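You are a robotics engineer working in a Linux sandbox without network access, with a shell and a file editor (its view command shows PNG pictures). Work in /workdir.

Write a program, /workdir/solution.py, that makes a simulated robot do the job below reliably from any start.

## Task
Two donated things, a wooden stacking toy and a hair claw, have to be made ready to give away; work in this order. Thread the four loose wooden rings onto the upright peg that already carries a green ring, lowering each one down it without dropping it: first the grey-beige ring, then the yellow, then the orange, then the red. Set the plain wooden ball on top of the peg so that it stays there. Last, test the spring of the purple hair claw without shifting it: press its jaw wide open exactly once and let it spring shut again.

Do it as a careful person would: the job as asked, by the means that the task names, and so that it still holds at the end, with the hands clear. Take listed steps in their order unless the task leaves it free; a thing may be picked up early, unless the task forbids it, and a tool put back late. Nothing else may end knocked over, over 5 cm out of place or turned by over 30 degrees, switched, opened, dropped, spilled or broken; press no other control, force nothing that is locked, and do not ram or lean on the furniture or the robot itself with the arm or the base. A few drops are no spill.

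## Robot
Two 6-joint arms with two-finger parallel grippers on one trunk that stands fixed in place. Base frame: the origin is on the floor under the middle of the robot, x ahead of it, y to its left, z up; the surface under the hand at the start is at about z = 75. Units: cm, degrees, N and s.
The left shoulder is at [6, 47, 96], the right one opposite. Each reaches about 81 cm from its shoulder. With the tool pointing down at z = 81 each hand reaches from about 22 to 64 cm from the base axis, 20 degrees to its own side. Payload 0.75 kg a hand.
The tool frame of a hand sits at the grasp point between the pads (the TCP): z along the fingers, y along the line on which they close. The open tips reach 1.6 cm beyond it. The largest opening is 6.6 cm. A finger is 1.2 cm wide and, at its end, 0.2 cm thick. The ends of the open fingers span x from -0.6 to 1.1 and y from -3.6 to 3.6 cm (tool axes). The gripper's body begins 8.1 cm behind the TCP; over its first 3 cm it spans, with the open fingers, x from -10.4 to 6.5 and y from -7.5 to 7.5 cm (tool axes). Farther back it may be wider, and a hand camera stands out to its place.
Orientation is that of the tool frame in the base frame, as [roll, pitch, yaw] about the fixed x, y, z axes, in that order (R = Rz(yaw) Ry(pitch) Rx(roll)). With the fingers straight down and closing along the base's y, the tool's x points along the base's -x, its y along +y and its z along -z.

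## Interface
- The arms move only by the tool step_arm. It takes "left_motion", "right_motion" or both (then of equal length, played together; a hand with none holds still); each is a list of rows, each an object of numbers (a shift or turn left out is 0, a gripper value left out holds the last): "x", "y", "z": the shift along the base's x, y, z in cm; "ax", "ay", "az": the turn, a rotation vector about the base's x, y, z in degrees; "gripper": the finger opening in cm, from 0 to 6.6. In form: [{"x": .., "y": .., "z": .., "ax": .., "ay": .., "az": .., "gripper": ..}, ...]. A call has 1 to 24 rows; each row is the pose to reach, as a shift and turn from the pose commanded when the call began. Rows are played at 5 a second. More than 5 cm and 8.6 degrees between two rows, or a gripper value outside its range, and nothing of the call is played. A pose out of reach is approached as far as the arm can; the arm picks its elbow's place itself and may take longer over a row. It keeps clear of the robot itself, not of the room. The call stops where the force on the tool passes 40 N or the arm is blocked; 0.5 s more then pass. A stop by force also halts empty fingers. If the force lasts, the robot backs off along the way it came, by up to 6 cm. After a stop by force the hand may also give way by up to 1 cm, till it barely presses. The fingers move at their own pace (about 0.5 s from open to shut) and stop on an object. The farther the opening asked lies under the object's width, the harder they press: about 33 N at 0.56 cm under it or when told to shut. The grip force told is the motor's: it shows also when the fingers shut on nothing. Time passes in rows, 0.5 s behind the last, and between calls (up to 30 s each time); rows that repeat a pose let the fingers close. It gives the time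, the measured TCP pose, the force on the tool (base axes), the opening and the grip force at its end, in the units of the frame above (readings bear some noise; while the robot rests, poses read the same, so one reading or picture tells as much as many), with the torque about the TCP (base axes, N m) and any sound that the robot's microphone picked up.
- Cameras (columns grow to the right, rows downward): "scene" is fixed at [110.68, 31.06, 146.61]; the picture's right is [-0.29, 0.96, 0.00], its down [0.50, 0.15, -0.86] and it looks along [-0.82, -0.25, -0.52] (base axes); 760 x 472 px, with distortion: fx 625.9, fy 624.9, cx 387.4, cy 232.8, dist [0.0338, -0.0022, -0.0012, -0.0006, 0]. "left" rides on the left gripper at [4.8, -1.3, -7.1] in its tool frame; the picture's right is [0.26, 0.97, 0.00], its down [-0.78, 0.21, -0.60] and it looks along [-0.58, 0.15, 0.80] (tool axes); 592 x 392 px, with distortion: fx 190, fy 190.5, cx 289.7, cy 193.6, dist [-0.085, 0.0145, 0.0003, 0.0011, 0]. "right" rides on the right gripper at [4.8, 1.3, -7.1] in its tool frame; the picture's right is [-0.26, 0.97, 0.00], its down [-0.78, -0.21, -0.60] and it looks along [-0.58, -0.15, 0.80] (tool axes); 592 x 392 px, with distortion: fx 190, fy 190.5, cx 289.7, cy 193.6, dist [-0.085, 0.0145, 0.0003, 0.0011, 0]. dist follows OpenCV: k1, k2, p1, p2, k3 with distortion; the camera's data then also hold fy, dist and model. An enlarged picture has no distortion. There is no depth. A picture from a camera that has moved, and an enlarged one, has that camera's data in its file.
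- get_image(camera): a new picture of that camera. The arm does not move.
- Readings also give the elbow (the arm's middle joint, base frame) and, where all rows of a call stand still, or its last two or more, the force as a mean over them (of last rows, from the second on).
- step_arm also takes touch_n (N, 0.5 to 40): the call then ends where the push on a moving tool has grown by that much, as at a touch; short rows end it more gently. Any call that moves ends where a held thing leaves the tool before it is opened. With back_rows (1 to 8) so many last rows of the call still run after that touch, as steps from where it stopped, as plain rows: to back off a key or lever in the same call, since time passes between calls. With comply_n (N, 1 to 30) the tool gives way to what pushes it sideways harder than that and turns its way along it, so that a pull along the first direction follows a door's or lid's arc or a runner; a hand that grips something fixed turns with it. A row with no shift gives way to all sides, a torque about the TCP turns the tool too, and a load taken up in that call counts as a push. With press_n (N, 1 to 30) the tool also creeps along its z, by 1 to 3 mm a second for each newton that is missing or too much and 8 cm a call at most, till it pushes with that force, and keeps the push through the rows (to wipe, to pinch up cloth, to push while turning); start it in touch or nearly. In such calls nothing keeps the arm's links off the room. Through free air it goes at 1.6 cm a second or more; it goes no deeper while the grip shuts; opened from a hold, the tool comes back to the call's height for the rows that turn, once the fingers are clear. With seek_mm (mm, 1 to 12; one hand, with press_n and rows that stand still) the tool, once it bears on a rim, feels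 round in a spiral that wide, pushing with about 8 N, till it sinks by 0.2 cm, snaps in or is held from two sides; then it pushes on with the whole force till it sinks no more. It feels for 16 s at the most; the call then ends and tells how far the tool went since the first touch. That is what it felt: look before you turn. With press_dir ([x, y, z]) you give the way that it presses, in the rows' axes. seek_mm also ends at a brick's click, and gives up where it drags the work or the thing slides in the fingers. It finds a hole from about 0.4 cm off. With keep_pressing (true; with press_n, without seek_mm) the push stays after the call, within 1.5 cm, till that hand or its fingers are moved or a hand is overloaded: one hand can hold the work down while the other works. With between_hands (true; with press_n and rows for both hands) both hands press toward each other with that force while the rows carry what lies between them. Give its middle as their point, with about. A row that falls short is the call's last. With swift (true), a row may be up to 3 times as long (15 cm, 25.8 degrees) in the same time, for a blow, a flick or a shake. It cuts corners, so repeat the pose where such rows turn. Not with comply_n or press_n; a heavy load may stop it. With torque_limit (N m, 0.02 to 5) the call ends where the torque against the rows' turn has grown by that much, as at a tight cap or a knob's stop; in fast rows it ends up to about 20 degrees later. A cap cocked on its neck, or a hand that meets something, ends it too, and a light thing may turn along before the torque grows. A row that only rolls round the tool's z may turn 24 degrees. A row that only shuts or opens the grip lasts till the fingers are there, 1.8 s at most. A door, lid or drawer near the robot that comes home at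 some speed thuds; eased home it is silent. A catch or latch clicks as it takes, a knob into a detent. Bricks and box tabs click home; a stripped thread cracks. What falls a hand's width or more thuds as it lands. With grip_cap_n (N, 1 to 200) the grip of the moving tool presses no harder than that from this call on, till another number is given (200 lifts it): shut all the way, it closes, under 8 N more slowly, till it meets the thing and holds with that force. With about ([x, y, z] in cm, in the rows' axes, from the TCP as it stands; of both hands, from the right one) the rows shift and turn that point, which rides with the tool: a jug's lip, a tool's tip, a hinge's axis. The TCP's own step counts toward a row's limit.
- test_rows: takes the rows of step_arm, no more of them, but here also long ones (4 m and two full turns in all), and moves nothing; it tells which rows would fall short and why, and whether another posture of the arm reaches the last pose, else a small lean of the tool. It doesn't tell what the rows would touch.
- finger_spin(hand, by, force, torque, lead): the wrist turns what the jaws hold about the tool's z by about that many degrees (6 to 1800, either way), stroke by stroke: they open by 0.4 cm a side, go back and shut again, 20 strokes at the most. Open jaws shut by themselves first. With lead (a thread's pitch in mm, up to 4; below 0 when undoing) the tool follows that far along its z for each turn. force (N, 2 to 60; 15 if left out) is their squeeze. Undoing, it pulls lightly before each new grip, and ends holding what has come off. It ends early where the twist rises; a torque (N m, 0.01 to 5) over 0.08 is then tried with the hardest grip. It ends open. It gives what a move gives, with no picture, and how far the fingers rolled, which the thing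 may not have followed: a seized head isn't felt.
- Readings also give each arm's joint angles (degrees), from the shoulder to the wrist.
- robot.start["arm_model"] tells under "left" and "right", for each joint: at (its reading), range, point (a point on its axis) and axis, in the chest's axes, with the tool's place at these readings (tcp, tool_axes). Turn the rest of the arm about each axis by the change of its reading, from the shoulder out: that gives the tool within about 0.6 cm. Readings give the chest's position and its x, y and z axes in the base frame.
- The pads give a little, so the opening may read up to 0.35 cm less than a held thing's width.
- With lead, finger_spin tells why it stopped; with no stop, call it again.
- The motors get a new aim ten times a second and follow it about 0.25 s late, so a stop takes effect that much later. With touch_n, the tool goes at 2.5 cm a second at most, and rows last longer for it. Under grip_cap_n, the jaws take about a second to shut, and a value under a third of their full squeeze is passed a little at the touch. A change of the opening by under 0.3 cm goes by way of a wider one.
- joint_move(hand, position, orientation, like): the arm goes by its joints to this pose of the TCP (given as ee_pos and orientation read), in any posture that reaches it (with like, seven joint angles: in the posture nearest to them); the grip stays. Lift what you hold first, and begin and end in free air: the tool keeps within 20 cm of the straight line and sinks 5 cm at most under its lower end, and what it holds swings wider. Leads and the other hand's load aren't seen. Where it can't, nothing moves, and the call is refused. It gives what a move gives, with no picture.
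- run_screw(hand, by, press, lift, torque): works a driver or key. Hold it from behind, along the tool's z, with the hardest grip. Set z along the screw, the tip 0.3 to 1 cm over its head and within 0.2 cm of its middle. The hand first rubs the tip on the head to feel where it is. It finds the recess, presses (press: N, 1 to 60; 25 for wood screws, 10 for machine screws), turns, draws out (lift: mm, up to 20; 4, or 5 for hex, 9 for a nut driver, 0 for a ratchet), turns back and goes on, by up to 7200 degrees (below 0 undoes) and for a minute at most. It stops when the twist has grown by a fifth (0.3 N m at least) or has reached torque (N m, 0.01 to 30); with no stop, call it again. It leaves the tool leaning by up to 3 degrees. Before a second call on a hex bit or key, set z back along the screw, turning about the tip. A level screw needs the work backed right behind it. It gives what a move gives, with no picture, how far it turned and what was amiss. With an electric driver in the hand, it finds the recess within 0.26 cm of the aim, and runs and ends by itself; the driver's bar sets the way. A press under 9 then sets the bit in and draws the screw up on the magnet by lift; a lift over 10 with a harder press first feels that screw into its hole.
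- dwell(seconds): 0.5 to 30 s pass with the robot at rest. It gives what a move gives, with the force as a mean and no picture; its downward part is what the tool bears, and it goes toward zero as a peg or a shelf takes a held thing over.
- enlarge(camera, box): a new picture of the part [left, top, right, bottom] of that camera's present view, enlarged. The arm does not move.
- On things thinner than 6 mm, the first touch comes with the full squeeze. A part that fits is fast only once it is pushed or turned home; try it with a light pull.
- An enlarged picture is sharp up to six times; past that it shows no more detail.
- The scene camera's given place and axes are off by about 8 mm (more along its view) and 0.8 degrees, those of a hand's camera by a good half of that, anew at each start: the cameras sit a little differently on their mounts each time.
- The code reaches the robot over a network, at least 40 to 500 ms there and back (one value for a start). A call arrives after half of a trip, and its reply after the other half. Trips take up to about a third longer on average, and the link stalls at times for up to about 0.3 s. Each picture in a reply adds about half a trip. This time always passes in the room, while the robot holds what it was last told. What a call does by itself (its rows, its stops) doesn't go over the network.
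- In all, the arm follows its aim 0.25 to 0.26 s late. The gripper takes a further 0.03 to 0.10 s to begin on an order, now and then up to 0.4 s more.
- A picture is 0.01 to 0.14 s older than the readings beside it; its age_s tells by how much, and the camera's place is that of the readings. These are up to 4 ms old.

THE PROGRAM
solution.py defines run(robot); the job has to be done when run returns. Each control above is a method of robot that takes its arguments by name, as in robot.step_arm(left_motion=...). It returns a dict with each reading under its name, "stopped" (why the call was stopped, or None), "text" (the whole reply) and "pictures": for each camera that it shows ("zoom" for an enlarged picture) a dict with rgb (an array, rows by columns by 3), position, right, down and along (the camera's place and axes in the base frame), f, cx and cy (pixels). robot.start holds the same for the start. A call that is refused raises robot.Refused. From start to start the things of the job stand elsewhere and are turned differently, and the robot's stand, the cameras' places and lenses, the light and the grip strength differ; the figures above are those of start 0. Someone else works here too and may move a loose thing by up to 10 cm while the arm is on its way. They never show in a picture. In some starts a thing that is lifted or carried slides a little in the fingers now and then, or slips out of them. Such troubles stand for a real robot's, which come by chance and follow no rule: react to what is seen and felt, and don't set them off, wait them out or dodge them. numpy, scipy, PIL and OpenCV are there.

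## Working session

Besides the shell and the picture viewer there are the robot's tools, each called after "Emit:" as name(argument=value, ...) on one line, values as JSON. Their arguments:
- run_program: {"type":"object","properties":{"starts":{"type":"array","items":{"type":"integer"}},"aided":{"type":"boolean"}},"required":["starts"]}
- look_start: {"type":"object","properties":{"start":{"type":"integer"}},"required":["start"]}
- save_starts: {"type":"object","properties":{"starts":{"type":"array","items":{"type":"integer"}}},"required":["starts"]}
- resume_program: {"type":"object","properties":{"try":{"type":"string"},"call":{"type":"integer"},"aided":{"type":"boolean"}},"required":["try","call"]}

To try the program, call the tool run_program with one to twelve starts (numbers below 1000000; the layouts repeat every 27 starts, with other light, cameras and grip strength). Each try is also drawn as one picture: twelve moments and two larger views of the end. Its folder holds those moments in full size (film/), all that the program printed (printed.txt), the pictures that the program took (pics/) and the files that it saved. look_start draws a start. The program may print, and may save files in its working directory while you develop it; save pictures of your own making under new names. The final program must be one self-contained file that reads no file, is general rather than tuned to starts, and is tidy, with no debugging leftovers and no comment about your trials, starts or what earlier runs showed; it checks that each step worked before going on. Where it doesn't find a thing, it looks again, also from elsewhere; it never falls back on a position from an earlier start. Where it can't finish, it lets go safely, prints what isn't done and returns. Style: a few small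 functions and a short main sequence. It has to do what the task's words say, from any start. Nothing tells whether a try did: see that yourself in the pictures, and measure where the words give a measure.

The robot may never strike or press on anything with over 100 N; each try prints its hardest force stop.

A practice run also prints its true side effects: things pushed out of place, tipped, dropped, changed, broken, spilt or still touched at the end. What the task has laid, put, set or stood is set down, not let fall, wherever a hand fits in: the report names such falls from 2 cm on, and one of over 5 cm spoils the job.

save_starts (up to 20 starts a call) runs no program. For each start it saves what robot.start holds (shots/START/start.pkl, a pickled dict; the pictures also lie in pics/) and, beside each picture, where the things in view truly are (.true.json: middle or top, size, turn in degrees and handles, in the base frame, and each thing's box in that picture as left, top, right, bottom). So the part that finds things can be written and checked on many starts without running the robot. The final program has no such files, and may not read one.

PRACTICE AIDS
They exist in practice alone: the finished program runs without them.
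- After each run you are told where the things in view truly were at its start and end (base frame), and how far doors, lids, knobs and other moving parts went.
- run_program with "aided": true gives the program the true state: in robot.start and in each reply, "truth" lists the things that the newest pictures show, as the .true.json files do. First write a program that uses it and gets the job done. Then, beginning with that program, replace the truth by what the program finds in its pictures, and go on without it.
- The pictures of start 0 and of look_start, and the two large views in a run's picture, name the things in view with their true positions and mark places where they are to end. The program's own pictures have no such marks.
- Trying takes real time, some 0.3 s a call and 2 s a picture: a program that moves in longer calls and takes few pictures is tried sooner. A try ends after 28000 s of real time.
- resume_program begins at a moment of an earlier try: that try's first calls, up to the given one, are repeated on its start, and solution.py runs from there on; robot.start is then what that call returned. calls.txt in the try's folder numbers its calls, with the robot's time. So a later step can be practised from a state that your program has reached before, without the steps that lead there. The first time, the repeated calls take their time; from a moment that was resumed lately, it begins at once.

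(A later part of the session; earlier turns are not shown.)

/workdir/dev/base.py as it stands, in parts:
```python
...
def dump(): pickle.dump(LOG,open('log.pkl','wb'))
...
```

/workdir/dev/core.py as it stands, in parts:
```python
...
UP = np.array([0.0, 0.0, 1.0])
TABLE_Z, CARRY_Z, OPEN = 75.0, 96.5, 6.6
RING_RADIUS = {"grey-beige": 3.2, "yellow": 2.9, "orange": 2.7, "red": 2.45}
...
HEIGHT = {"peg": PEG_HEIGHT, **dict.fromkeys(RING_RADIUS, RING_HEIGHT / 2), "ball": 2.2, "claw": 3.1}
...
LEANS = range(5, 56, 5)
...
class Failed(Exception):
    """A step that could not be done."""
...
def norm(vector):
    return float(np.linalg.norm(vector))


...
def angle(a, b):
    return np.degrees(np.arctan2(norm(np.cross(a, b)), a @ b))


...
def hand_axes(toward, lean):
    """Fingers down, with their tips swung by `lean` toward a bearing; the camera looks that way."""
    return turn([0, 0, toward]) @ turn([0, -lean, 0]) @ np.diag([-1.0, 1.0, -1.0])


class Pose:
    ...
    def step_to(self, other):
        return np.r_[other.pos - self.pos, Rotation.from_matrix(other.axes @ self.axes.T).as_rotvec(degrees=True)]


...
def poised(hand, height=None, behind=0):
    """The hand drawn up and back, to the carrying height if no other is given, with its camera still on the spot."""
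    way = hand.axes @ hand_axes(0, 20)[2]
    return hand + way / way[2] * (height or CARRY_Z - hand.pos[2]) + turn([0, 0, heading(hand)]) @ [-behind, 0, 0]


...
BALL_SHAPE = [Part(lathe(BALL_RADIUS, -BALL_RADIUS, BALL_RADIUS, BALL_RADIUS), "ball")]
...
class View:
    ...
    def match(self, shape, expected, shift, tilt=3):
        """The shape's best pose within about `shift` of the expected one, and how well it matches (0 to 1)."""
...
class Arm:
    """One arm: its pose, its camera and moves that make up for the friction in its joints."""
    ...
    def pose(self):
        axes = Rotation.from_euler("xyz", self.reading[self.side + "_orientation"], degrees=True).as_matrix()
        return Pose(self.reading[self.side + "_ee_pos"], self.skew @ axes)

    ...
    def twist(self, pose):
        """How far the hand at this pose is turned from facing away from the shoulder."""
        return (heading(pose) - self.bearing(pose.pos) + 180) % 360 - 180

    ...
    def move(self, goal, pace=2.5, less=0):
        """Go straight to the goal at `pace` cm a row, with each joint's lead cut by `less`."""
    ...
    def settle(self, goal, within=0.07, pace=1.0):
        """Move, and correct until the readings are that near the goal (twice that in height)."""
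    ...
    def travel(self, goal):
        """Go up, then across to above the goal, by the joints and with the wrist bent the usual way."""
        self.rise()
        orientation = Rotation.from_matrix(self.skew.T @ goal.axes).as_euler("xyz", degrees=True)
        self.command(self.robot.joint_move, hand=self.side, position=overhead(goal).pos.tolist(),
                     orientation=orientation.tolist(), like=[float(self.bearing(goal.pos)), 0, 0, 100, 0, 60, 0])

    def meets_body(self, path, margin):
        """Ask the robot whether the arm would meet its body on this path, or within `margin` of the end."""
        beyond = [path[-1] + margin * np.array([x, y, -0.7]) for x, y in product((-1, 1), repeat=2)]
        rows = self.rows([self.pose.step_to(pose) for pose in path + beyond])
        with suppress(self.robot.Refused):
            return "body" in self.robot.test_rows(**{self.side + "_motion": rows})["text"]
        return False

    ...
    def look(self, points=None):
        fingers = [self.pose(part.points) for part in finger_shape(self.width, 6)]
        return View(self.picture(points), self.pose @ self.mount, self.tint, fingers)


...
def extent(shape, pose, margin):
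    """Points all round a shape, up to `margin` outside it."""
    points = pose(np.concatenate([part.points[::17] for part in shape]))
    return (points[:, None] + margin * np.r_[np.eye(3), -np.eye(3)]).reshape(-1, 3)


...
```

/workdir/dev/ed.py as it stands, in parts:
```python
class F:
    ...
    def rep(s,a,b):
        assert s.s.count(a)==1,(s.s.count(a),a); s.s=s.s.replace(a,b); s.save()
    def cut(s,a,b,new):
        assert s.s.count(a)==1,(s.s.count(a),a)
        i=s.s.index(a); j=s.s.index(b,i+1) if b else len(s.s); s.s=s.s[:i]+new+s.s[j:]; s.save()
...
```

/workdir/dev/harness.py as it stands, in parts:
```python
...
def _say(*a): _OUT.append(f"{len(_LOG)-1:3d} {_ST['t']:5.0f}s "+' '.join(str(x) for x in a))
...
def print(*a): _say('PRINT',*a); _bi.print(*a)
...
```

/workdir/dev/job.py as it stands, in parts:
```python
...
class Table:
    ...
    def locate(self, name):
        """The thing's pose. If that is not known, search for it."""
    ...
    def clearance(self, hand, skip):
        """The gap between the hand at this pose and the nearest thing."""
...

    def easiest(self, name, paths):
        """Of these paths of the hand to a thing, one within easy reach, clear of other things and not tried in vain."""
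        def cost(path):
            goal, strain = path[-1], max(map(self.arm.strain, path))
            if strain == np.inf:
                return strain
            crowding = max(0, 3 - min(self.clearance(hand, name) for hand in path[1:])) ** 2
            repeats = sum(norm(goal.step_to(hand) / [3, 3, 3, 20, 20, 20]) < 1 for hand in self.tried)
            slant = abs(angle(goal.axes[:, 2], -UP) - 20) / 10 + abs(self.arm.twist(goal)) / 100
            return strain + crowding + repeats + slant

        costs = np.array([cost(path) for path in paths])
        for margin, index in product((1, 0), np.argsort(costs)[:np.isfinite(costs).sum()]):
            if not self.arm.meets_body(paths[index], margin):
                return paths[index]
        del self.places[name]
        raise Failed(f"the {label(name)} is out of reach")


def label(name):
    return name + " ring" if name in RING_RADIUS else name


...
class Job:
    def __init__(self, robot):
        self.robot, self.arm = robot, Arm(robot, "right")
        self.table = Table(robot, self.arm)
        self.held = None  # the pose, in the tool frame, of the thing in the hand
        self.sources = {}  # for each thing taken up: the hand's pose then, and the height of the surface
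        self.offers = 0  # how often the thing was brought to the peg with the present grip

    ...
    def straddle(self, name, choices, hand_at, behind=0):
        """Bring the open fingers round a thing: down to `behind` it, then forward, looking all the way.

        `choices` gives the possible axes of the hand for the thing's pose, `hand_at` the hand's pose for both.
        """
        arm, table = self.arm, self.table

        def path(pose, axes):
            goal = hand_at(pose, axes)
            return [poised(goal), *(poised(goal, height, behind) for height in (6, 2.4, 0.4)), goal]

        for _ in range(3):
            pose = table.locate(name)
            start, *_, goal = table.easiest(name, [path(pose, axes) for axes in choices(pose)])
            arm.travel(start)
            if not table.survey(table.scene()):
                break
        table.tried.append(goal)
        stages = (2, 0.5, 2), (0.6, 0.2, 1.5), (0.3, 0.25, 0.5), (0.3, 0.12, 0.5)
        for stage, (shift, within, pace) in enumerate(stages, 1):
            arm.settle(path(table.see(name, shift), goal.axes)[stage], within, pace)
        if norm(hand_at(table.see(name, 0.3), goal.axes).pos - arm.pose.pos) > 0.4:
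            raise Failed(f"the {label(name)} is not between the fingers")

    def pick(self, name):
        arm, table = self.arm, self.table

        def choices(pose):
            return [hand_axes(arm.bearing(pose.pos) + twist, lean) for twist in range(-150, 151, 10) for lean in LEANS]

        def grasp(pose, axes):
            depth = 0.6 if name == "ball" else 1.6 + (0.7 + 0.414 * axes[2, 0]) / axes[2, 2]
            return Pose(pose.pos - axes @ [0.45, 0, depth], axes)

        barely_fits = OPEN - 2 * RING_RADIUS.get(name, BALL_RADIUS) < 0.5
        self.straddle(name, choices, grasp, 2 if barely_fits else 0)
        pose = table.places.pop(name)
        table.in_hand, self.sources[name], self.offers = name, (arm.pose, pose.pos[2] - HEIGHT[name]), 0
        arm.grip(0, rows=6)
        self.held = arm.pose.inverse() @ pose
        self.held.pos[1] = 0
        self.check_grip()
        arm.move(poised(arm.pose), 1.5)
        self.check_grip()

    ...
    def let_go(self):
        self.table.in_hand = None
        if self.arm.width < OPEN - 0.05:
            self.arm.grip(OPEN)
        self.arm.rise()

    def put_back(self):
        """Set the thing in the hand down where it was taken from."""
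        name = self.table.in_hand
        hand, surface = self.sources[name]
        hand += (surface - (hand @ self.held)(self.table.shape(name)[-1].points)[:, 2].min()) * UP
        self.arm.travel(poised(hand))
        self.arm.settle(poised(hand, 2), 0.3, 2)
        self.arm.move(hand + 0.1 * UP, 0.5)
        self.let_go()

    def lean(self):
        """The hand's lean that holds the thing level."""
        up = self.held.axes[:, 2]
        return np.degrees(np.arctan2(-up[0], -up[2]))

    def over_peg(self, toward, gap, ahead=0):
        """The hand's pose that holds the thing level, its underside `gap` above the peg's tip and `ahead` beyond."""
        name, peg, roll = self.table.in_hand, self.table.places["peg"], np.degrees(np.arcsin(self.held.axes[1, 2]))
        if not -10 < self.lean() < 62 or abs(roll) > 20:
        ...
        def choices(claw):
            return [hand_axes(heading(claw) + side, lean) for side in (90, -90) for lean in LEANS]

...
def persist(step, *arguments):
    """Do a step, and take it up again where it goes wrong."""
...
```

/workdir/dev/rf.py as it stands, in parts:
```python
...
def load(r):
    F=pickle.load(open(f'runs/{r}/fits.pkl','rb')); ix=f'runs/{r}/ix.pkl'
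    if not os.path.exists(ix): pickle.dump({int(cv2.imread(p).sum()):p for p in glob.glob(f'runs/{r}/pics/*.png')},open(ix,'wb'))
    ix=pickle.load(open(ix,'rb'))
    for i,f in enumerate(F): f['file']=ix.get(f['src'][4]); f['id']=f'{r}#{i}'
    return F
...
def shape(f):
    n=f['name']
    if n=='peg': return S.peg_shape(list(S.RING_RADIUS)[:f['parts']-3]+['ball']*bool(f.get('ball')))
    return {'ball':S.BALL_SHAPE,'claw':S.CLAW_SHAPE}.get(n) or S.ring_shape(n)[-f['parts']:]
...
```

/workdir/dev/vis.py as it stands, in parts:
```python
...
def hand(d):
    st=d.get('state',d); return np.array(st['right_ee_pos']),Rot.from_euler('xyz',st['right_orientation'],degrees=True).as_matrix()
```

```bash
cd /workdir && cat dev/harness.py; cat dev/mk.sh; cat dev/x_drop.py; cat dev/ed.py; cat dev/o.sh; cat dev/cp.py; ls dev runs
```

```text
# ======================= development harness =======================
import pickle as _pk, time as _tm, traceback as _tb, sys as _sys
np.set_printoptions(precision=2,suppress=True,linewidth=200)
_LOG=[]; _OUT=[]; _IMS=[]; _ST={'truth':{},'t':0}
def _say(*a): _OUT.append(f"{len(_LOG)-1:3d} {_ST['t']:5.0f}s "+' '.join(str(x) for x in a))
def _things(r):
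    out={}
    for t in r.get('truth') or []:
        n=t['name']
        if n=='stacking ring': n=min({'green':6.8,'grey-beige':6.4,'yellow':5.8,'orange':5.4,'red':4.9}.items(),key=lambda kv:abs(kv[1]-max(t['size'])))[0]
        out[{'stacking peg':'peg','wooden ball':'ball'}.get(n,n)]=t
    return out
class _Rec:
    def __init__(s,r): s._r=r; s.start=r.start; s.Refused=r.Refused; _LOG.append(('start',{},r.start)); _ST['truth']=_things(r.start)
    def __getattr__(s,n):
        f=getattr(s._r,n)
        def g(**k):
            r=f(**k); _LOG.append((n,k,r)); _ST['t']=r.get('time',_ST['t'])
            if r.get('pictures'): _ST['truth']=_things(r)
            ex=[l for l in r['text'].split('\n') if not l.startswith(('left_','right_','chest','time','right joints allow','left joints allow','taken','stops so far')) and 'times;' not in l]
            if ex or r.get('stopped'): _say('!!',r.get('stopped'),ex)
            return r
        return g
def _name(shape):
    c=shape[0].colour
    return {'wood':'peg','purple':'claw'}.get(c,c)
_FITS=[]; _init=View.__init__
def _ini(self,picture,pose,tint,in_front=()):
    _init(self,picture,pose,tint,in_front); self._src=(sum(len(r.get('pictures',{}))>0 for n,k,r in _LOG[1:]),{a:b for a,b in picture.items() if a!='rgb'},(pose.pos,pose.axes),tint,int(picture['rgb'].sum()))
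View.__init__=_ini
_refine=View.refine
def _ref(self,*a,**k):
    out=_refine(self,*a,**k); _ST.setdefault('ref',[]).append(out); return out
View.refine=_ref
_fit=View.match
def _ft(self,shape,expected,*a,**k):
    _ST['ref']=[]; res=_fit(self,shape,expected,*a,**k); n=_name(shape); t=_ST['truth'].get(n); e=''; true=None
    p,share=next((r for r in _ST['ref'] if r[0] is res[0]),(expected,0)); out=res[1]>GOOD_MATCH
    if t: true=np.array(t['centre'])+[0,0,6.3*(n=='peg')]; e=f"err {p.pos-true} true {t['centre']} tilt {t.get('tilt')}"
    if n=='claw' and 'hair claw jaw' in _ST['truth']: t=_ST['truth']['hair claw jaw']; true=np.array(t['pivot']); e=f"err {p.pos-true} true {t['pivot']} {t['axis']} now {t['now']}"
    lk=self.likeness(shape,p,np.zeros((1,6)),.25,np.nan)[0] if share else 0; d=expected.step_to(p)
    _say(f"  fit#{len(_IMS)} {n} share {share:.2f} like {lk:.2f} {'ok' if out else 'NO'} d {d[:3]} {d[3:].round(1)} {e}")
    im=self.rgb[...,::-1].copy(); pl,_,_,seen=self.outline(shape,p)
    for u,s in zip(self.project(pl),seen): cv2.circle(im,tuple(int(round(np.clip(v,-1e4,1e4))) for v in u),1,(0,255,0) if s else (255,0,255),-1)
    cv2.putText(im,f'#{len(_IMS)} c{len(_LOG)-1} {n} {share:.2f} {lk:.2f}',(4,im.shape[0]-8),0,.8,(0,0,255),2)
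    _FITS.append(dict(src=self._src,hidden=cv2.imencode('.png',self.hidden)[1],name=n,parts=len(shape),expected=(expected.pos,expected.axes),a=a,k=k,true=true,got=(p.pos,p.axes),share=share,score=res[1],ball=shape[0].points[:,2].max()>2.5,ok=bool(out),by=[f.name for f in _tb.extract_stack()[-9:-1] if f.name!='g']))
    _IMS.append(cv2.imencode('.jpg',im)[1])
    return res
View.match=_ft
def _trace(cls,n):
    f=getattr(cls,n)
    def g(self,*a,**k):
        _say('>',n,*[x for x in a if isinstance(x,(str,int,float,list))]); r=f(self,*a,**k); arm=getattr(self,'arm',self)
        _say('<',n,(r.pos if isinstance(r,Pose) else r),'at',arm.pose.pos,'lean',round(angle(arm.pose.axes[:,2],-UP)),'w',arm.width); return r
    setattr(cls,n,g)
for _n in ['survey','pick','align','lower','calibrate_mount','calibrate_skew','test_claw','put_back','is_seated','let_go']:
    for _c in (Job,Table):
        if hasattr(_c,_n): _trace(_c,_n)
import builtins as _bi
def print(*a): _say('PRINT',*a); _bi.print(*a)
_move=Arm.move
def _mv(self,goal,*a,**k):
    d=goal.pos-self.pose.pos; r=_move(self,goal,*a,**k); _say('    mv',d,'miss',self.pose.pos-goal.pos,'F',self.reading[self.side+'_wrist_force'],'w',self.width); return r
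Arm.move=_mv
_grip=Arm.grip
def _gr(self,*a,**k):
    _grip(self,*a,**k); _say('    grip',a,self.width,self.reading['right_finger_force'],self.pose.pos)
Arm.grip=_gr
_run=run
def run(robot):
    t=_tm.process_time()
    try: _run(_Rec(robot))
    except Exception: _say(_tb.format_exc()); _bi.print(_tb.format_exc()[-100:])
    finally:
        _say('cpu',_tm.process_time()-t)
        open('out.txt','w').write('\n'.join(_OUT)+'\n'); _pk.dump(_IMS,open('ims.pkl','wb')); _pk.dump(_FITS,open('fits.pkl','wb'))
        if type(robot).__name__!='Replay':
            for i,(n,k,r) in enumerate(_LOG): _LOG[i]=(n,k,{**r,'pictures':{c:{a:b for a,b in p.items() if a!='rgb'} for c,p in r.get('pictures',{}).items()}})
            _pk.dump(_LOG,open('log.pkl','wb'))
cd /workdir; cat dev/core.py dev/job.py $1 dev/harness.py > solution.py; cat dev/core.py dev/job.py > dev/clean.py; python3 -c "import ast;ast.parse(open('solution.py').read())"

# dev only: exercise the recovery code by opening the fingers on purpose
_done=set()
_align=Job.align; _lower=Job.lower; _hap=Job.heading_at_peg; _fp=Job.follow_peg
def _hap2(self):
    n=self.table.in_hand
    if n=='grey-beige' and n not in _done:
        _done.add(n); self.arm.move(poised(self.sources[n][0],6)); self.arm.grip(OPEN); self.arm.grip(0); self.arm.rise()
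    if n=='orange' and n not in _done:
        _done.add(n); self.offers=2; raise Failed('test put back')
    if n=='ball' and n not in _done:
        _done.add(n); self.arm.move(poised(self.sources[n][0],4)); self.arm.grip(OPEN); self.arm.rise(); self.arm.grip(0)
    return _hap(self)
Job.heading_at_peg=_hap2
def _fp2(self):
    n=self.table.in_hand
    if n=='yellow' and n not in _done and self.arm.pose.pos[2]<87:
        _done.add(n); self.arm.grip(OPEN)
    return _fp(self)
Job.follow_peg=_fp2
def _al2(self,t):
    n=self.table.in_hand
    if n=='red' and n not in _done:
        _done.add(n); self.arm.grip(OPEN); self.arm.grip(0)
    return _align(self,t)
Job.align=_al2
class F:
    def __init__(s,p): s.p='/workdir/dev/'+p; s.s=open(s.p).read()
    def rep(s,a,b):
        assert s.s.count(a)==1,(s.s.count(a),a); s.s=s.s.replace(a,b); s.save()
    def cut(s,a,b,new):
        assert s.s.count(a)==1,(s.s.count(a),a)
        i=s.s.index(a); j=s.s.index(b,i+1) if b else len(s.s); s.s=s.s[:i]+new+s.s[j:]; s.save()
    def save(s): open(s.p,'w').write(s.s)
# usage: o.sh run pattern  (compact log)
grep -E "$2" runs/$1/out.txt | sed -E 's/ +/ /g; s/\[ /[/g; s/ \]/]/g; s/(^|[^0-9])0\./\1./g; s/share //; s/like //' | cut -c1-${3:-150}
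import sys,glob,cv2,numpy as np
# usage: cp.py run "calls" cols width : montage of the pictures of those calls
run=sys.argv[1]; calls=[int(c) for c in sys.argv[2].split(',')]; cols=int(sys.argv[3]); w=int(sys.argv[4])
pc=[int(l.split()[0]) for l in open(run+'/calls.txt') if l.split()[-1] in('enlarge','get_image') and l.split()[0].isdigit()]
fs=[f for f in sorted(glob.glob(run+'/pics/*.png')) if not f.split('/')[-1].startswith('000')]
print(len(pc),len(fs)); fs=fs[-len(pc):]
ims=[]
for c in calls:
    im=cv2.imread(fs[pc.index(c)]); s=w/max(im.shape[:2]); im=cv2.resize(im,None,fx=s,fy=s,interpolation=cv2.INTER_AREA); t=np.zeros((w,w,3),np.uint8); t[:im.shape[0],:im.shape[1]]=im
    cv2.putText(t,f'c{c}',(4,20),0,.6,(0,0,255),2); ims.append(t); print(c,fs[pc.index(c)])
while len(ims)%cols: ims.append(ims[0]*0)
cv2.imwrite('view/a.png',np.vstack([np.hstack(ims[i:i+cols]) for i in range(0,len(ims),cols)]))
dev:
al.py
base.py
bench.py
claw_geo.py
clean.py
col.py
core.py
cp.py
e1.py
e2.py
e3.py
e4.py
ed.py
final_v1.py
final_v2.py
fing.py
fing2.py
fp.py
fp2.py
fr.py
geo1.py
harness.py
ims.py
job.py
kin.py
lay.py
mask.py
mk.sh
mont.py
mounts.py
o.sh
off.py
pnp.py
rf.py
scan.py
scan2.py
seat.py
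show.py
sum.py
t_ball.py
t_clear.py
t_find.py
t_slide.py
tint.py
tint2.pkl
tint2.py
tint3.py
tint4.py
vis.py
x_claw.py
x_drop.py
x_rows.py

runs:
003_start14
004_start2
005_start11
005_start14
006_start14
006_start3
007_start3
008_start0
009_start0
009_start22
010_start0
010_start22
010_start5
011_start0
012_start0
013_start1
013_start13
013_start17
013_start4
014_start1
015_start1
015_start13
015_start23
015_start24
016_start23
017_start23
018_start24
019_start23
020_start24
021_start10
021_start12
021_start16
021_start24
021_start6
021_start7
021_start8
021_start9
022_start10
022_start15
022_start18
022_start19
022_start20
022_start21
022_start25
022_start26
023_start27
023_start29
024_start28
024_start30
024_start31
024_start32
024_start33
024_start34
024_start35
024_start36
024_start37
024_start38
025_start27
025_start3
026_start100
026_start101
026_start102
026_start103
026_start104
026_start105
026_start106
026_start107
026_start108
026_start109
026_start110
026_start111
027_start110
027_start111
028_start110
028_start111
028_start120
028_start121
028_start122
028_start123
029_start220
029_start221
029_start222
029_start223
029_start224
029_start225
029_start226
029_start227
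029_start232
029_start233
029_start234
029_start246
031_start221
032_start221
032_start225
032_start234
```

```bash
cd /workdir && python3 - <<'E'
import pickle,glob,numpy as np
np.set_printoptions(precision=2,suppress=True,linewidth=200)
for f in sorted(glob.glob('shots/*/start.pkl'),key=lambda f:int(f.split('/')[1]))[:30]:
    s=pickle.load(open(f,'rb')); p=s['pictures']['scene']
    print(f.split('/')[1],np.array(p['position']),np.array(p['along']),round(p['f']),p['rgb'].shape[:2],np.array(s['chest position']))
print(s['arm_model']['right'])
E
cat dev/rf.py; python3 - <<'E'
import json,glob
f=glob.glob('/workdir/shots/0/pics/*scene*.true.json')[0]
print(open(f).read()[:3000])
E
```

```text
0 [110.68  31.06 146.61] [-0.82 -0.25 -0.52] 626 (472, 760) [ 0.    0.01 96.01]
1 [ 92.   -48.47 141.21] [-0.64  0.48 -0.6 ] 494 (472, 760) [ 0.01 -0.01 96.  ]
2 [ 90.89 -51.3  142.48] [-0.59  0.54 -0.6 ] 546 (472, 760) [-0.   -0.01 96.01]
3 [110.59  12.38 158.77] [-0.74 -0.07 -0.66] 620 (472, 760) [-0.    0.01 96.  ]
4 [-18.   -32.88 158.15] [ 0.61  0.31 -0.73] 638 (472, 760) [-0. -0. 96.]
5 [102.11 -43.14 143.18] [-0.69  0.43 -0.58] 580 (472, 760) [ 0.01 -0.   95.99]
6 [100.24  23.58 185.69] [-0.56 -0.28 -0.78] 638 (472, 760) [-0.02 -0.01 96.  ]
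7 [ 68.71  63.3  158.75] [-0.4  -0.64 -0.66] 555 (472, 760) [-0. -0. 96.]
8 [ 81.79 -34.28 166.15] [-0.48  0.39 -0.79] 546 (472, 760) [-0.    0.   95.99]
9 [ 88.71 -26.63 169.85] [-0.48  0.25 -0.84] 532 (472, 760) [ 0.01 -0.01 96.  ]
10 [ 80.17 -25.35 172.33] [-0.45  0.21 -0.87] 536 (472, 760) [ 0.01 -0.01 96.01]
11 [ 81.59  -1.2  157.63] [-0.61 -0.18 -0.78] 552 (472, 760) [-0.01  0.01 96.01]
12 [ 85.96  18.09 154.52] [-0.61 -0.33 -0.72] 548 (472, 760) [-0.01 -0.02 96.  ]
13 [-11.5  -38.97 168.68] [ 0.49  0.35 -0.8 ] 453 (472, 760) [-0.01  0.01 96.  ]
14 [ 78.2  -63.17 141.07] [-0.64  0.52 -0.57] 574 (472, 760) [ 0.01  0.   96.  ]
15 [103.83 -10.42 144.42] [-0.77 -0.02 -0.64] 494 (472, 760) [-0.01 -0.01 96.01]
16 [104.46 -25.44 141.7 ] [-0.79  0.09 -0.6 ] 518 (472, 760) [-0.01  0.   96.01]
17 [ 85.79 -15.82 161.01] [-0.56  0.   -0.83] 490 (472, 760) [ 0.01  0.01 95.99]
18 [-21.43 -35.85 155.06] [ 0.65  0.32 -0.69] 638 (472, 760) [ 0.01 -0.01 95.99]
19 [ 92.71 -15.49 155.79] [-0.65  0.   -0.76] 478 (472, 760) [ 0.  0. 96.]
20 [ 63.4   66.52 159.07] [-0.31 -0.67 -0.67] 482 (472, 760) [-0.01 -0.02 96.03]
21 [ 76.81  35.01 172.02] [-0.5  -0.43 -0.75] 638 (472, 760) [-0.01  0.01 96.  ]
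22 [ 58.32 -47.98 174.44] [-0.23  0.44 -0.87] 432 (472, 760) [-0.   -0.   96.01]
23 [ 69.1   31.79 154.32] [-0.45 -0.55 -0.7 ] 638 (472, 760) [ 0.01 -0.   95.99]
24 [107.24  19.3  158.95] [-0.74 -0.12 -0.66] 587 (472, 760) [ 0.    0.   96.01]
25 [ 30.66 -83.3  136.21] [-0.02  0.84 -0.54] 566 (472, 760) [ 0.01  0.02 96.  ]
26 [ 71.83  44.57 137.44] [-0.5  -0.7  -0.51] 585 (472, 760) [ 0.01 -0.   96.02]
27 [107.4   26.34 151.11] [-0.79 -0.2  -0.57] 580 (472, 760) [-0.    0.   95.99]
28 [ 90.6   33.03 163.32] [-0.6  -0.42 -0.68] 638 (472, 760) [ 0.02  0.01 96.  ]
29 [ 64.82  58.97 165.6 ] [-0.32 -0.59 -0.74] 519 (472, 760) [-0.01  0.   96.  ]
{'at': [36.57, -10.53, 0.0, 92.7, -0.01, 98.46, 36.43], 'range': [[-175.0, 175.0], [-104.0, 70.0], [0.0, 0.0], [2.0, 178.0], [-175.0, 175.0], [-105.0, 126.0], [-175.0, 175.0]], 'point': [[6.0, -47.0, -4.8], [6.0, -47.0, 0.0], [6.0, -47.0, 0.0], [6.3, -46.78, 30.58], [22.21, -34.98, 33.31], [30.17, -29.07, 34.67], [30.08, -29.14, 24.2]], 'axis': [[0.0, 0.0, 1.0], [-0.5958, 0.8032, 0.0], [0.0, 0.0, 0.0], [-0.5958, 0.8032, 0.0], [0.7957, 0.5902, 0.1364], [-0.5957, 0.8032, -0.0001], [-0.0086, -0.0066, -0.9999]], 'slides': [False, False, False, False, False, False, False], 'tcp': [30.0, -29.2, 14.7], 'tool_axes': [[-1.0, -0.0015, 0.0078], [-0.0015, 1.0, -0.0065], [-0.0078, -0.0066, -0.9999]]}
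import sys,pickle,glob,os,cv2,numpy as np,time
sys.path.insert(0,'dev'); import clean as S
from multiprocessing import Pool
cv2.setNumThreads(1)
np.set_printoptions(precision=2,suppress=True,linewidth=200)
def load(r):
    F=pickle.load(open(f'runs/{r}/fits.pkl','rb')); ix=f'runs/{r}/ix.pkl'
    if not os.path.exists(ix): pickle.dump({int(cv2.imread(p).sum()):p for p in glob.glob(f'runs/{r}/pics/*.png')},open(ix,'wb'))
    ix=pickle.load(open(ix,'rb'))
    for i,f in enumerate(F): f['file']=ix.get(f['src'][4]); f['id']=f'{r}#{i}'
    return F
def view(f):
    _,p,pose,tint,_=f['src']; v=S.View({**p,'rgb':cv2.imread(f['file'])[...,::-1].copy()},S.Pose(*pose),tint); v.hidden=cv2.imdecode(f['hidden'],0); return v
def shape(f):
    n=f['name']
    if n=='peg': return S.peg_shape(list(S.RING_RADIUS)[:f['parts']-3]+['ball']*bool(f.get('ball')))
    return {'ball':S.BALL_SHAPE,'claw':S.CLAW_SHAPE}.get(n) or S.ring_shape(n)[-f['parts']:]
def refit(f,draw=False):
    v=view(f); sh=shape(f); R=[]; o=v.refine
    def g(*a,**k): R.append(o(*a,**k)); return R[-1]
    v.refine=g; p,score=v.match(sh,S.Pose(*f['expected']),*f['a'],**f['k']); out=score>S.GOOD_MATCH; share=next((r[1] for r in R if r[0] is p),0)
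    lk=v.likeness(sh,p,np.zeros((1,6)),.25,np.nan)[0] if share else 0
    im=None
    if draw:
        im=v.rgb[...,::-1].copy(); pl,_,_,seen=v.outline(sh,p)
        for u,s in zip(v.project(pl),seen): cv2.circle(im,tuple(int(round(np.clip(x,-1e4,1e4))) for x in u),1,(0,255,0) if s else (255,0,255),-1)
        cv2.putText(im,f"{f['id']} {share:.2f} {lk:.2f}",(4,im.shape[0]-8),0,.8,(0,0,255),2)
    return dict(pos=p.pos,axes=p.axes,share=share,like=lk,ok=bool(out),im=im)
{"time_s": 0.0, "things": [{"name": "stacking ring", "centre": [53.7, -21.6, 75.9], "size": [6.4, 6.1, 1.8], "yaw": -84.0, "tilt": 0, "foot_top_z": [75.0, 76.8], "box": [137, 371, 182, 408]}, {"name": "stacking peg", "centre": [39.0, -28.0, 81.3], "size": [7.2, 7.2, 12.6], "yaw": -90.0, "tilt": 0, "foot_top_z": [75.0, 87.6], "box": [155, 265, 200, 338]}, {"name": "stacking ring", "centre": [43.4, -19.8, 75.9], "size": [5.8, 5.5, 1.8], "yaw": -9.0, "tilt": 0, "foot_top_z": [75.0, 76.8], "box": [187, 332, 225, 362]}, {"name": "stacking ring", "centre": [39.0, -39.1, 75.9], "size": [5.4, 5.1, 1.8], "yaw": 85.0, "tilt": 0, "foot_top_z": [75.0, 76.8], "box": [105, 297, 139, 322]}, {"name": "stacking ring", "centre": [29.3, -25.8, 75.9], "size": [4.9, 4.7, 1.8], "yaw": -129.0, "tilt": 0, "foot_top_z": [75.0, 76.8], "box": [204, 281, 231, 302]}, {"name": "wooden ball", "centre": [50.8, -2.4, 77.2], "size": [4.6, 4.6, 4.5], "yaw": -67.0, "tilt": 0, "foot_top_z": [75.0, 79.5], "box": [268, 380, 300, 413]}, {"name": "hair claw jaw", "centre": [35.8, -5.0, 76.7], "moves": "turns", "axis": [0.0, -1.0, 0.0], "pivot": [34.6, -5.0, 78.1], "now": -0.0, "shut_open": [0.0, 60.0], "box": [283, 316, 335, 345]}, {"name": "packing card", "centre": [47.0, 54.0, 75.0], "size": [12.7, 7.6, 0.0], "yaw": -90.0, "tilt": 0, "foot_top_z":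 [75.0, 75.0], "box": [639, 448, 741, 477]}, {"name": "stacking ring", "centre": [39.0, -28.0, 77.7], "size": [6.8, 6.5, 1.8], "yaw": -90.0, "tilt": 0, "foot_top_z": [76.8, 78.6], "box": [154, 298, 197, 328]}, {"name": "ink pad", "centre": [59.0, 50.0, 75.8], "size": [11.0, 14.4, 1.6], "yaw": -90.0, "tilt": 0, "foot_top_z": [75.0, 76.6]}, {"name": "rubber stamp", "centre": [57.0, 60.0, 78.9], "size": [6.2, 3.2, 7.8], "yaw": -90.0, "tilt": 0, "foot_top_z": [75.0, 82.8], "handles": [[57.0, 60.0, 81.1]]}, {"name": "gift box lid", "centre": [54.9, 22.0, 83.9], "size": [28.0, 18.0, 2.0], "yaw": -88.0, "tilt": 0, "foot_top_z": [82.9, 84.9], "box": [314, 352, 560, 475]}, {"name": "nail polish bottle cap", "centre": [53.1, -61.7, 79.5], "size": [1.6, 1.6, 6.0], "yaw": -90.0, "tilt": 0, "foot_top_z": [76.5, 82.5]}, {"name": "song book", "centre": [56.1, -38.0, 75.6], "size": [14.0, 14.0, 1.2], "yaw": -102.0, "tilt": 0, "foot_top_z": [75.0, 76.2], "box": [-7, 335, 127, 431]}, {"name": "gift box", "centre": [54.9, 22.0, 79.8], "size": [27.3, 17.3, 9.7], "yaw": -88.0, "tilt": 0, "foot_top_z": [75.0, 84.7], "box": [319, 464, 364, 475]}, {"name": "nail polish bottle cap", "centre": [52.5, -64.7, 79.5], "size": [1.6, 1.6, 6.0], "yaw": -90.0, "tilt": 0, "foot_top_z": [76.5, 82.5]}]}
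```

```bash
cd /workdir && python3 - <<'E'
import json,glob,collections
tall=collections.defaultdict(list)
for f in glob.glob('shots/*/pics/*.true.json'):
    s=int(f.split('/')[1])
    for t in json.load(open(f))['things']:
        if 'foot_top_z' in t and t['foot_top_z'][1]>83: tall[t['name']].append((t['foot_top_z'][1],tuple(t['centre'][:2]),s))
for n,v in tall.items():
    import numpy as np
    c=np.array([x[1] for x in v]); print(n,max(v)[0],len({x[2] for x in v}),c.min(0),c.max(0))
E
sh dev/o.sh 032_start221 'ball|PRINT|!!' 170 | head -40
```

```text
stacking peg 87.6 41 [ 32.6 -28. ] [ 44.8 -21.9]
gift box lid 84.9 34 [49.9 22. ] [59.9 27. ]
gift box 84.7 23 [49.9 22. ] [59.9 27. ]
 2 3s fit#5 ball 1.00 1.00 ok d [-.04 .16 -.41] [-. -. -.] err [-.24 .26 -.41] true [55.4, -3.7, 77.2] tilt 0
 13 21s fit#16 ball 1.00 .95 ok d [.18 .1 -.02] [-. -. -.] err [1.98 .6 -.02] true [55.4, -3.7, 77.2] tilt 0
 14 21s !! None ['every row is in reach']
 16 26s fit#26 ball 1.00 1.00 ok d [-1.5 .23 -.08] [-. -. -.] err [.48 .83 -.1] true [55.4, -3.7, 77.2] tilt 0
 17 26s !! None ['every row is in reach']
 19 31s fit#36 ball 1.00 1.00 ok d [-1.5 .23 -.08] [-. -. -.] err [.48 .83 -.1] true [55.4, -3.7, 77.2] tilt 0
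 32 58s !! None ['every row is in reach']
 53 100s !! None ['every row is in reach']
 55 107s fit#66 ball 1.00 1.00 ok d [-1.5 .23 -.08] [-. -. -.] err [.48 .83 -.09] true [55.4, -3.7, 77.2] tilt 0
 71 138s !! None ['every row is in reach']
 95 187s !! None ['every row is in reach']
 97 193s fit#95 ball 1.00 1.00 ok d [-1.5 .23 -.08] [-. -. -.] err [.48 .83 -.1] true [55.4, -3.7, 77.2] tilt 0
111 220s !! None ['every row is in reach']
130 260s !! None ['every row is in reach']
132 267s fit#120 ball 1.00 1.00 ok d [-1.51 .23 -.09] [-. -. -.] err [.47 .83 -.11] true [55.4, -3.7, 77.2] tilt 0
144 290s !! None ['every row is in reach']
158 322s > pick ball
159 322s !! None ['every row is in reach']
161 330s fit#141 ball 1.00 1.00 ok d [-1.51 .23 -.09] [-. -. -.] err [.47 .83 -.11] true [55.4, -3.7, 77.2] tilt 0
162 330s fit#143 ball .91 1.00 ok d [-1.9 -.04 .01] [. -. .] err [.08 .56 -.01] true [55.4, -3.7, 77.2] tilt 0
165 338s fit#144 ball .00 .00 NO d [. . .] [. . .] err [.88 8.26 -.01] true [54.6, -11.4, 77.2] tilt 59
165 338s PRINT Trying again: the ball is not where it was.
166 342s > pick ball
167 342s fit#146 ball 1.00 1.00 ok d [-.27 .15 -.29] [-. . .] err [.33 .75 -.29] true [54.6, -11.4, 77.2] tilt 59
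168 342s !! None ['every row is in reach']
170 346s fit#151 ball 1.00 1.00 ok d [-.2 -.09 -.34] [-. . .] err [.14 .66 -.63] true [54.6, -11.4, 77.2] tilt 59
171 346s fit#153 ball .89 1.00 ok d [-.08 -.06 .] [. -. -.] err [.25 .69 -.29] true [54.6, -11.4, 77.2] tilt 59
174 355s fit#154 ball .91 1.00 ok d [-.38 -.12 .25] [-. -. -.] err [-.12 .57 -.04] true [54.6, -11.4, 77.2] tilt 59
177 360s fit#155 ball .94 1.00 ok d [-.02 -.02 .06] [. -. .] err [-.15 .55 .01] true [54.6, -11.4, 77.2] tilt 59
179 364s fit#156 ball .90 1.00 ok d [-.05 -.03 .03] [-. -. -.] err [-.2 .53 .04] true [54.6, -11.4, 77.2] tilt 59
184 373s fit#157 ball .93 1.00 ok d [-.01 -.02 .02] [-. -. -.] err [-.2 .51 .06] true [54.6, -11.4, 77.2] tilt 59
187 381s !! None ['every row is in reach']
189 384s fit#158 ball .96 .97 ok d [.23 .13 -.] [-. . .] err [-.04 .32 .06] true [41.3, -25.7, 94.4] tilt 57
192 390s fit#160 ball .96 .97 ok d [-. . -.] [-. -. .] err [-.07 .32 .1] true [41.7, -25.4, 91.4] tilt 59
197 401s fit#162 ball .99 .97 ok d [-.03 -.01 .01] [-. . .] err [-.07 .37 .04] true [39.7, -26.7, 90.3] tilt 59
198 405s PRINT Trying again: the ball does not go down the peg.
199 405s !! None ['every row is in reach']
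202 410s fit#164 ball .95 .96 ok d [.08 .05 .15] [-. -. .] err [-.04 .25 .03] true [40.8, -26.0, 95.2] tilt 50
204 414s fit#166 ball .99 .97 ok d [. . -.] [. -. .] err [-.04 .35 .09] true [41.9, -25.3, 91.3] tilt 50
208 422s fit#168 ball .97 .93 ok d [-.03 -.01 .01] [. -. -.] err [-.05 .28 .12] true [39.7, -26.6, 90.4] tilt 50
```

```bash
cd /workdir/dev && cp core.py core_v3.py && cp job.py job_v3.py && python3 - <<'E'
from ed import F
j=F('job.py')
j.cut('    def easiest(self, name, paths):','def label(name):','''    def easiest(self, name, paths, misfit):
        """Of these paths of the hand, one within easy reach, clear of other things and not tried in vain.

        `misfit` tells by what angle the hand's axes at the end are off the best ones for the thing.
        """
        def cost(path):
            goal, strain = path[-1], max(map(self.arm.strain, path))
            if strain == np.inf:
                return strain
            crowding = max(0, 3 - min(self.clearance(hand, name) for hand in path[1:])) ** 2
            repeats = sum(norm(goal.step_to(hand) / [3, 3, 3, 20, 20, 20]) < 1 for hand in self.tried)
            return strain + crowding + repeats + misfit(goal.axes) / 10 + abs(self.arm.twist(goal)) / 100

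        costs = np.array([cost(path) for path in paths])
        for margin, index in product((1, 0), np.argsort(costs)[:np.isfinite(costs).sum()]):
            if not self.arm.meets_body(paths[index], margin):
                return paths[index]
        self.places.pop(name, None)
        raise Failed(f"the {label(name)} is out of reach")


''')
j.rep('''            start, *_, goal = table.easiest(name, [path(pose, axes) for axes in choices(pose)])
''','''            start, *_, goal = table.easiest(name, [path(pose, axes) for axes in choices(pose)],
                                            lambda axes: angle(axes @ UP_IN_HAND, pose.axes[:, 2]))
''')
j.cut('    def put_back(self):','    def lean(self):','''    def put_back(self):
        """Set the thing in the hand down as level as the arm can, at a spot from which something was taken."""
        arm, table, name = self.arm, self.table, self.table.in_hand
        points = self.held(table.shape(name)[-1].points)

        def path(spot, axes):
            goal = Pose(spot.pos - [*(axes @ self.held.pos)[:2], min(points @ axes[2])], axes)
            return [poised(goal), poised(goal, 2), goal]

        paths = [path(spot, axes) for spot in self.sources.values() for axes in self.all_round(spot)]
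        start, near, goal = table.easiest(name, paths, lambda axes: angle(axes @ self.held.axes[:, 2], UP))
        arm.travel(start)
        arm.settle(near, 0.3, 2)
        arm.move(goal, 0.5)
        table.places[name] = arm.pose @ self.held
        self.let_go()

''')
j.rep('''        def choices(pose):
            return [hand_axes(arm.bearing(pose.pos) + twist, lean) for twist in range(-150, 151, 10) for lean in LEANS]

''','')
j.rep('''    def pick(self, name):
''','''    def all_round(self, pose):
        """The hand's possible axes at a round thing."""
        bearing = self.arm.bearing(pose.pos)
        return [hand_axes(bearing + twist, lean) for twist in range(-150, 151, 10) for lean in LEANS]

    def pick(self, name):
''')
j.rep('self.straddle(name, choices, grasp,','self.straddle(name, self.all_round, grasp,')
j.rep('name, (arm.pose, pose.pos[2] - HEIGHT[name]), 0','name, Pose(pose.pos - HEIGHT[name] * UP), 0')
j.rep("# for each thing taken up: the hand's pose then, and the height of the surface","# the spot from which each thing was taken up")
c=F('core.py')
c.rep('''    way = hand.axes @ hand_axes(0, 20)[2]
''','''    way = hand.axes @ UP_IN_HAND
''')
c.rep('''TABLE_Z, CARRY_Z''','''UP_IN_HAND = -np.array([np.sin(np.radians(20)), 0, np.cos(np.radians(20))])  # in the tool frame, at the easiest lean
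TABLE_Z, CARRY_Z''')
E
cat > x_ball.py <<'E'

# dev only: gather pictures of the ball
def run(robot):
    job=Job(robot); arm=job.arm; persist(job.prepare)
    left=Arm(robot,'left'); SHOW=np.array([36.,-16,110]); data=[]
    rng=np.random.default_rng(int(robot.start['pictures']['scene']['f']*10))
    job.table.locate('ball'); true=-UP
    for cyc in range(2):
        def pk():
            job.let_go(); job.pick('ball')
        persist(pk)
        hole=arm.pose.axes.T@true
        toward=left.bearing(SHOW); ax=hand_axes(toward,85)
        def rec(a):
            v=a.look(extent(BALL_SHAPE,arm.pose@job.held,3.5 if a is left else 1)); p,s=v.match(BALL_SHAPE,arm.pose@job.held,2 if a is left else .5)
            data.append(dict(fit=len(_FITS)-1,side=a.side,hole=arm.pose.axes@hole,cyc=cyc,hand=(arm.pose.pos,arm.pose.axes),held=job.held.pos,width=arm.width))
        for i,tw in enumerate((0,90,180,270)):
            arm.travel(Pose(SHOW,hand_axes(toward+tw,0)))
            if not i:
                left.reading=arm.reading; left.travel(Pose(SHOW-ax@[-9,2,12],ax)); rec(arm)
            rec(left)
        left.travel(Pose([38,46,108],hand_axes(0,0)))
        _pk.dump(data,open('data.pkl','wb'))
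        fake=hand_axes(0,60 if job.lean()<32 else 0)[2]
        job.held.axes=Rotation.align_vectors([fake],[UP])[0].as_matrix()
        lg=job.let_go
        def lg2():
            nonlocal true
            true=arm.pose.axes@hole; _say('true tilt',angle(true,-UP)); lg()
        job.let_go=lg2; job.put_back(); job.let_go=lg
E
cd .. && sh dev/mk.sh dev/x_ball.py; python3 -c "import scipy;print(scipy.__version__)"
```

```text
1.16.1
```

Emit:
run_program(starts=[0,4,22], aided=true)

```text
start 0: the program ran to its end; ended at 174 s after 97 calls; force stops 0; side effects: none; picture: runs/033_start0/film.png
truly, at the start (base frame, cm): stacking ring middle [53.7, -21.6, 75.9], turned -84.0 degrees; stacking peg middle [39.0, -28.0, 81.3], turned -90.0 degrees; stacking ring middle [43.4, -19.8, 75.9], turned -9.0 degrees; stacking ring middle [39.0, -39.1, 75.9], turned 85.0 degrees; stacking ring middle [29.3, -25.8, 75.9], turned -129.0 degrees; wooden ball middle [50.8, -2.4, 77.2], turned -67.0 degrees; hair claw jaw middle [35.8, -5.0, 76.7], turned to -0.0 degrees (shut 0.0, open 60.0); packing card middle [47.0, 54.0, 75.0], turned -90.0 degrees; stacking ring middle [39.0, -28.0, 77.7], turned -90.0 degrees; ink pad middle [59.0, 50.0, 75.8], turned -90.0 degrees; rubber stamp middle [57.0, 60.0, 78.9], turned -90.0 degrees; gift box lid middle [54.9, 22.0, 83.9], turned -88.0 degrees; nail polish bottle cap middle [53.1, -61.7, 79.5], turned -90.0 degrees; song book middle [56.1, -38.0, 75.6], turned -102.0 degrees; gift box middle [54.9, 22.0, 79.8], turned -88.0 degrees; nail polish bottle cap middle [52.5, -64.7, 79.5], turned -90.0 degrees
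truly, at the end (base frame, cm): stacking ring middle [53.7, -21.6, 75.9], turned -84.0 degrees; stacking peg middle [39.0, -28.0, 81.3], turned -90.0 degrees; stacking ring middle [43.4, -19.8, 75.9], turned -9.0 degrees; stacking ring middle [39.0, -39.1, 75.9], turned 85.0 degrees; stacking ring middle [29.3, -25.8, 75.9], turned -129.0 degrees; wooden ball middle [44.9, -9.5, 77.2], turned 59.0 degrees; hair claw jaw middle [35.8, -5.0, 76.7], turned to -0.0 degrees (shut 0.0, open 60.0); hair claw middle [33.4, -5.0, 77.2], turned -90.0 degrees; stacking ring middle [39.0, -28.0, 77.7], turned -90.0 degrees; packing card middle [47.0, 54.0, 75.0], turned -90.0 degrees; song book middle [56.1, -38.0, 75.6], turned -102.0 degrees; gift box lid middle [54.9, 22.0, 83.9], turned -88.0 degrees; ink pad middle [59.0, 50.0, 75.8], turned -90.0 degrees; rubber stamp middle [57.0, 60.0, 78.9], turned -90.0 degrees; gift box middle [54.9, 22.0, 79.8], turned -88.0 degrees; kitchen scale tare button middle [68.4, 46.5, 76.9], slid to -0.0 (shut 0.0, open 0.2)
truly, parts that move: hair claw jaw turns from 0 (shut) to 60 (open) degrees: -0 at the start, -0 to -0 on the way, -0 at the end; kitchen scale tare button slides from 0 (shut) to 2 (open) mm: -0 at the start, -0 to -0 on the way, -0 at the end; rear wheels turns from 0 (shut) to 360 (open) degrees: -0 at the start, -0 to -0 on the way, -0 at the end
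Trying again: the ball is not where it was.

start 4: the program ran to its end; ended at 162 s after 84 calls; force stops 0; side effects: none; picture: runs/033_start4/film.png
truly, at the start (base frame, cm): stacking ring middle [50.4, -15.5, 75.9], turned -153.0 degrees; stacking peg middle [38.5, -22.2, 81.3], turned 140.0 degrees; stacking ring middle [40.7, -11.5, 75.9], turned -120.0 degrees; stacking ring middle [39.1, -32.4, 75.9], turned 96.0 degrees; stacking ring middle [28.3, -19.9, 75.9], turned -91.0 degrees; wooden ball middle [59.2, -17.6, 77.2], turned 94.0 degrees; hair claw jaw middle [35.8, 0.0, 76.7], turned to -0.0 degrees (shut 0.0, open 60.0); gift box lid middle [54.9, 27.0, 83.9], turned -88.0 degrees; packing card middle [47.0, 59.0, 75.0], turned -90.0 degrees; ink pad middle [59.0, 55.0, 75.8], turned -90.0 degrees; gift box middle [54.9, 27.0, 79.8], turned -88.0 degrees; rubber stamp middle [57.0, 65.0, 78.9], turned -90.0 degrees; kitchen scale tare button middle [68.4, 51.5, 76.9], slid to -0.0 (shut 0.0, open 0.2); stacking ring middle [38.5, -22.2, 77.7], turned 140.0 degrees
truly, at the end (base frame, cm): stacking ring middle [50.4, -15.5, 75.9], turned -153.0 degrees; stacking peg middle [38.5, -22.2, 81.3], turned 140.0 degrees; stacking ring middle [40.7, -11.5, 75.9], turned -120.0 degrees; stacking ring middle [39.1, -32.4, 75.9], turned 96.0 degrees; stacking ring middle [28.3, -19.9, 75.9], turned -91.0 degrees; wooden ball middle [59.7, -18.1, 77.2], turned 45.0 degrees; hair claw jaw middle [35.8, 0.0, 76.7], turned to -0.0 degrees (shut 0.0, open 60.0); song book middle [56.1, -33.0, 75.6], turned -102.0 degrees; stacking ring middle [38.5, -22.2, 77.7], turned 140.0 degrees; teddy bear middle [76.0, -32.4, 76.8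]; wooden lorry middle [82.6, -11.4, 77.7], turned -70.0 degrees; rear wheels middle [81.6, -8.6, 76.3], turned to -0.0 degrees (shut 0.0, open 360.0); front wheels middle [83.6, -14.2, 76.3], turned to -0.0 degrees (shut 0.0, open 360.0); gift box lid middle [54.9, 27.0, 83.9], turned -88.0 degrees; xylophone mallet middle [65.1, -44.1, 76.1], turned 5.0 degrees; packing card middle [47.0, 59.0, 75.0], turned -90.0 degrees
truly, parts that move: hair claw jaw turns from 0 (shut) to 60 (open) degrees: -0 at the start, -0 to -0 on the way, -0 at the end; kitchen scale tare button slides from 0 (shut) to 2 (open) mm: -0 at the start, -0 to -0 on the way, -0 at the end; rear wheels turns from 0 (shut) to 360 (open) degrees: -0 at the start, -0 to -0 on the way, -0 at the end; front wheels turns from 0 (shut) to 360 (open) degrees: -0 at the start, -0 to -0 on the way, -0 at the end

start 22: the program ran to its end; ended at 178 s after 89 calls; force stops 0; side effects: none; picture: runs/033_start22/film.png
truly, at the start (base frame, cm): stacking ring middle [62.6, -16.4, 75.9], turned 112.0 degrees; stacking peg middle [44.3, -25.0, 81.3], turned 87.0 degrees; stacking ring middle [52.2, -10.4, 75.9], turned -114.0 degrees; stacking ring middle [46.5, -36.7, 75.9], turned 62.0 degrees; stacking ring middle [27.8, -25.9, 75.9], turned -115.0 degrees; wooden ball middle [56.9, 3.1, 77.2], turned 27.0 degrees; hair claw jaw middle [40.8, 0.0, 76.7], turned to -0.0 degrees (shut 0.0, open 60.0); packing card middle [52.0, 59.0, 75.0], turned -90.0 degrees; gift box lid middle [59.9, 27.0, 83.9], turned -88.0 degrees; ink pad middle [64.0, 55.0, 75.8], turned -90.0 degrees; gift box middle [59.9, 27.0, 79.8], turned -88.0 degrees; rubber stamp middle [62.0,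 65.0, 78.9], turned -90.0 degrees; stacking ring middle [44.3, -25.0, 77.7], turned 87.0 degrees; kitchen scale tare button middle [73.4, 51.5, 76.9], slid to -0.0 (shut 0.0, open 0.2)
truly, at the end (base frame, cm): stacking ring middle [62.6, -16.4, 75.9], turned 112.0 degrees; stacking peg middle [44.3, -25.0, 81.3], turned 87.0 degrees; stacking ring middle [52.2, -10.4, 75.9], turned -114.0 degrees; stacking ring middle [46.5, -36.7, 75.9], turned 62.0 degrees; stacking ring middle [27.8, -25.9, 75.9], turned -115.0 degrees; wooden ball middle [56.3, 1.5, 77.2], turned 31.0 degrees; hair claw jaw middle [40.8, 0.0, 76.7], turned to -0.0 degrees (shut 0.0, open 60.0); hair claw middle [38.4, 0.0, 77.2], turned -90.0 degrees; gift box lid middle [59.9, 27.0, 83.9], turned -88.0 degrees; gift box middle [59.9, 27.0, 79.8], turned -88.0 degrees; stacking ring middle [44.3, -25.0, 77.7], turned 87.0 degrees; rear wheels middle [86.6, -8.6, 76.3], turned to -0.0 degrees (shut 0.0, open 360.0); wooden lorry middle [87.6, -11.4, 77.7], turned -70.0 degrees; packing card middle [52.0, 59.0, 75.0], turned -90.0 degrees; front wheels middle [88.6, -14.2, 76.3], turned to -0.0 degrees (shut 0.0, open 360.0); song book middle [61.1, -33.0, 75.6], turned -102.0 degrees
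truly, parts that move: hair claw jaw turns from 0 (shut) to 60 (open) degrees: -0 at the start, -0 to -0 on the way, -0 at the end; kitchen scale tare button slides from 0 (shut) to 2 (open) mm: -0 at the start, -0 to -0 on the way, -0 at the end; rear wheels turns from 0 (shut) to 360 (open) degrees: -0 at the start, -0 to -0 on the way, -0 at the end; front wheels turns from 0 (shut) to 360 (open) degrees: -0 at the start, -0 to -0 on the way, -0 at the end
```

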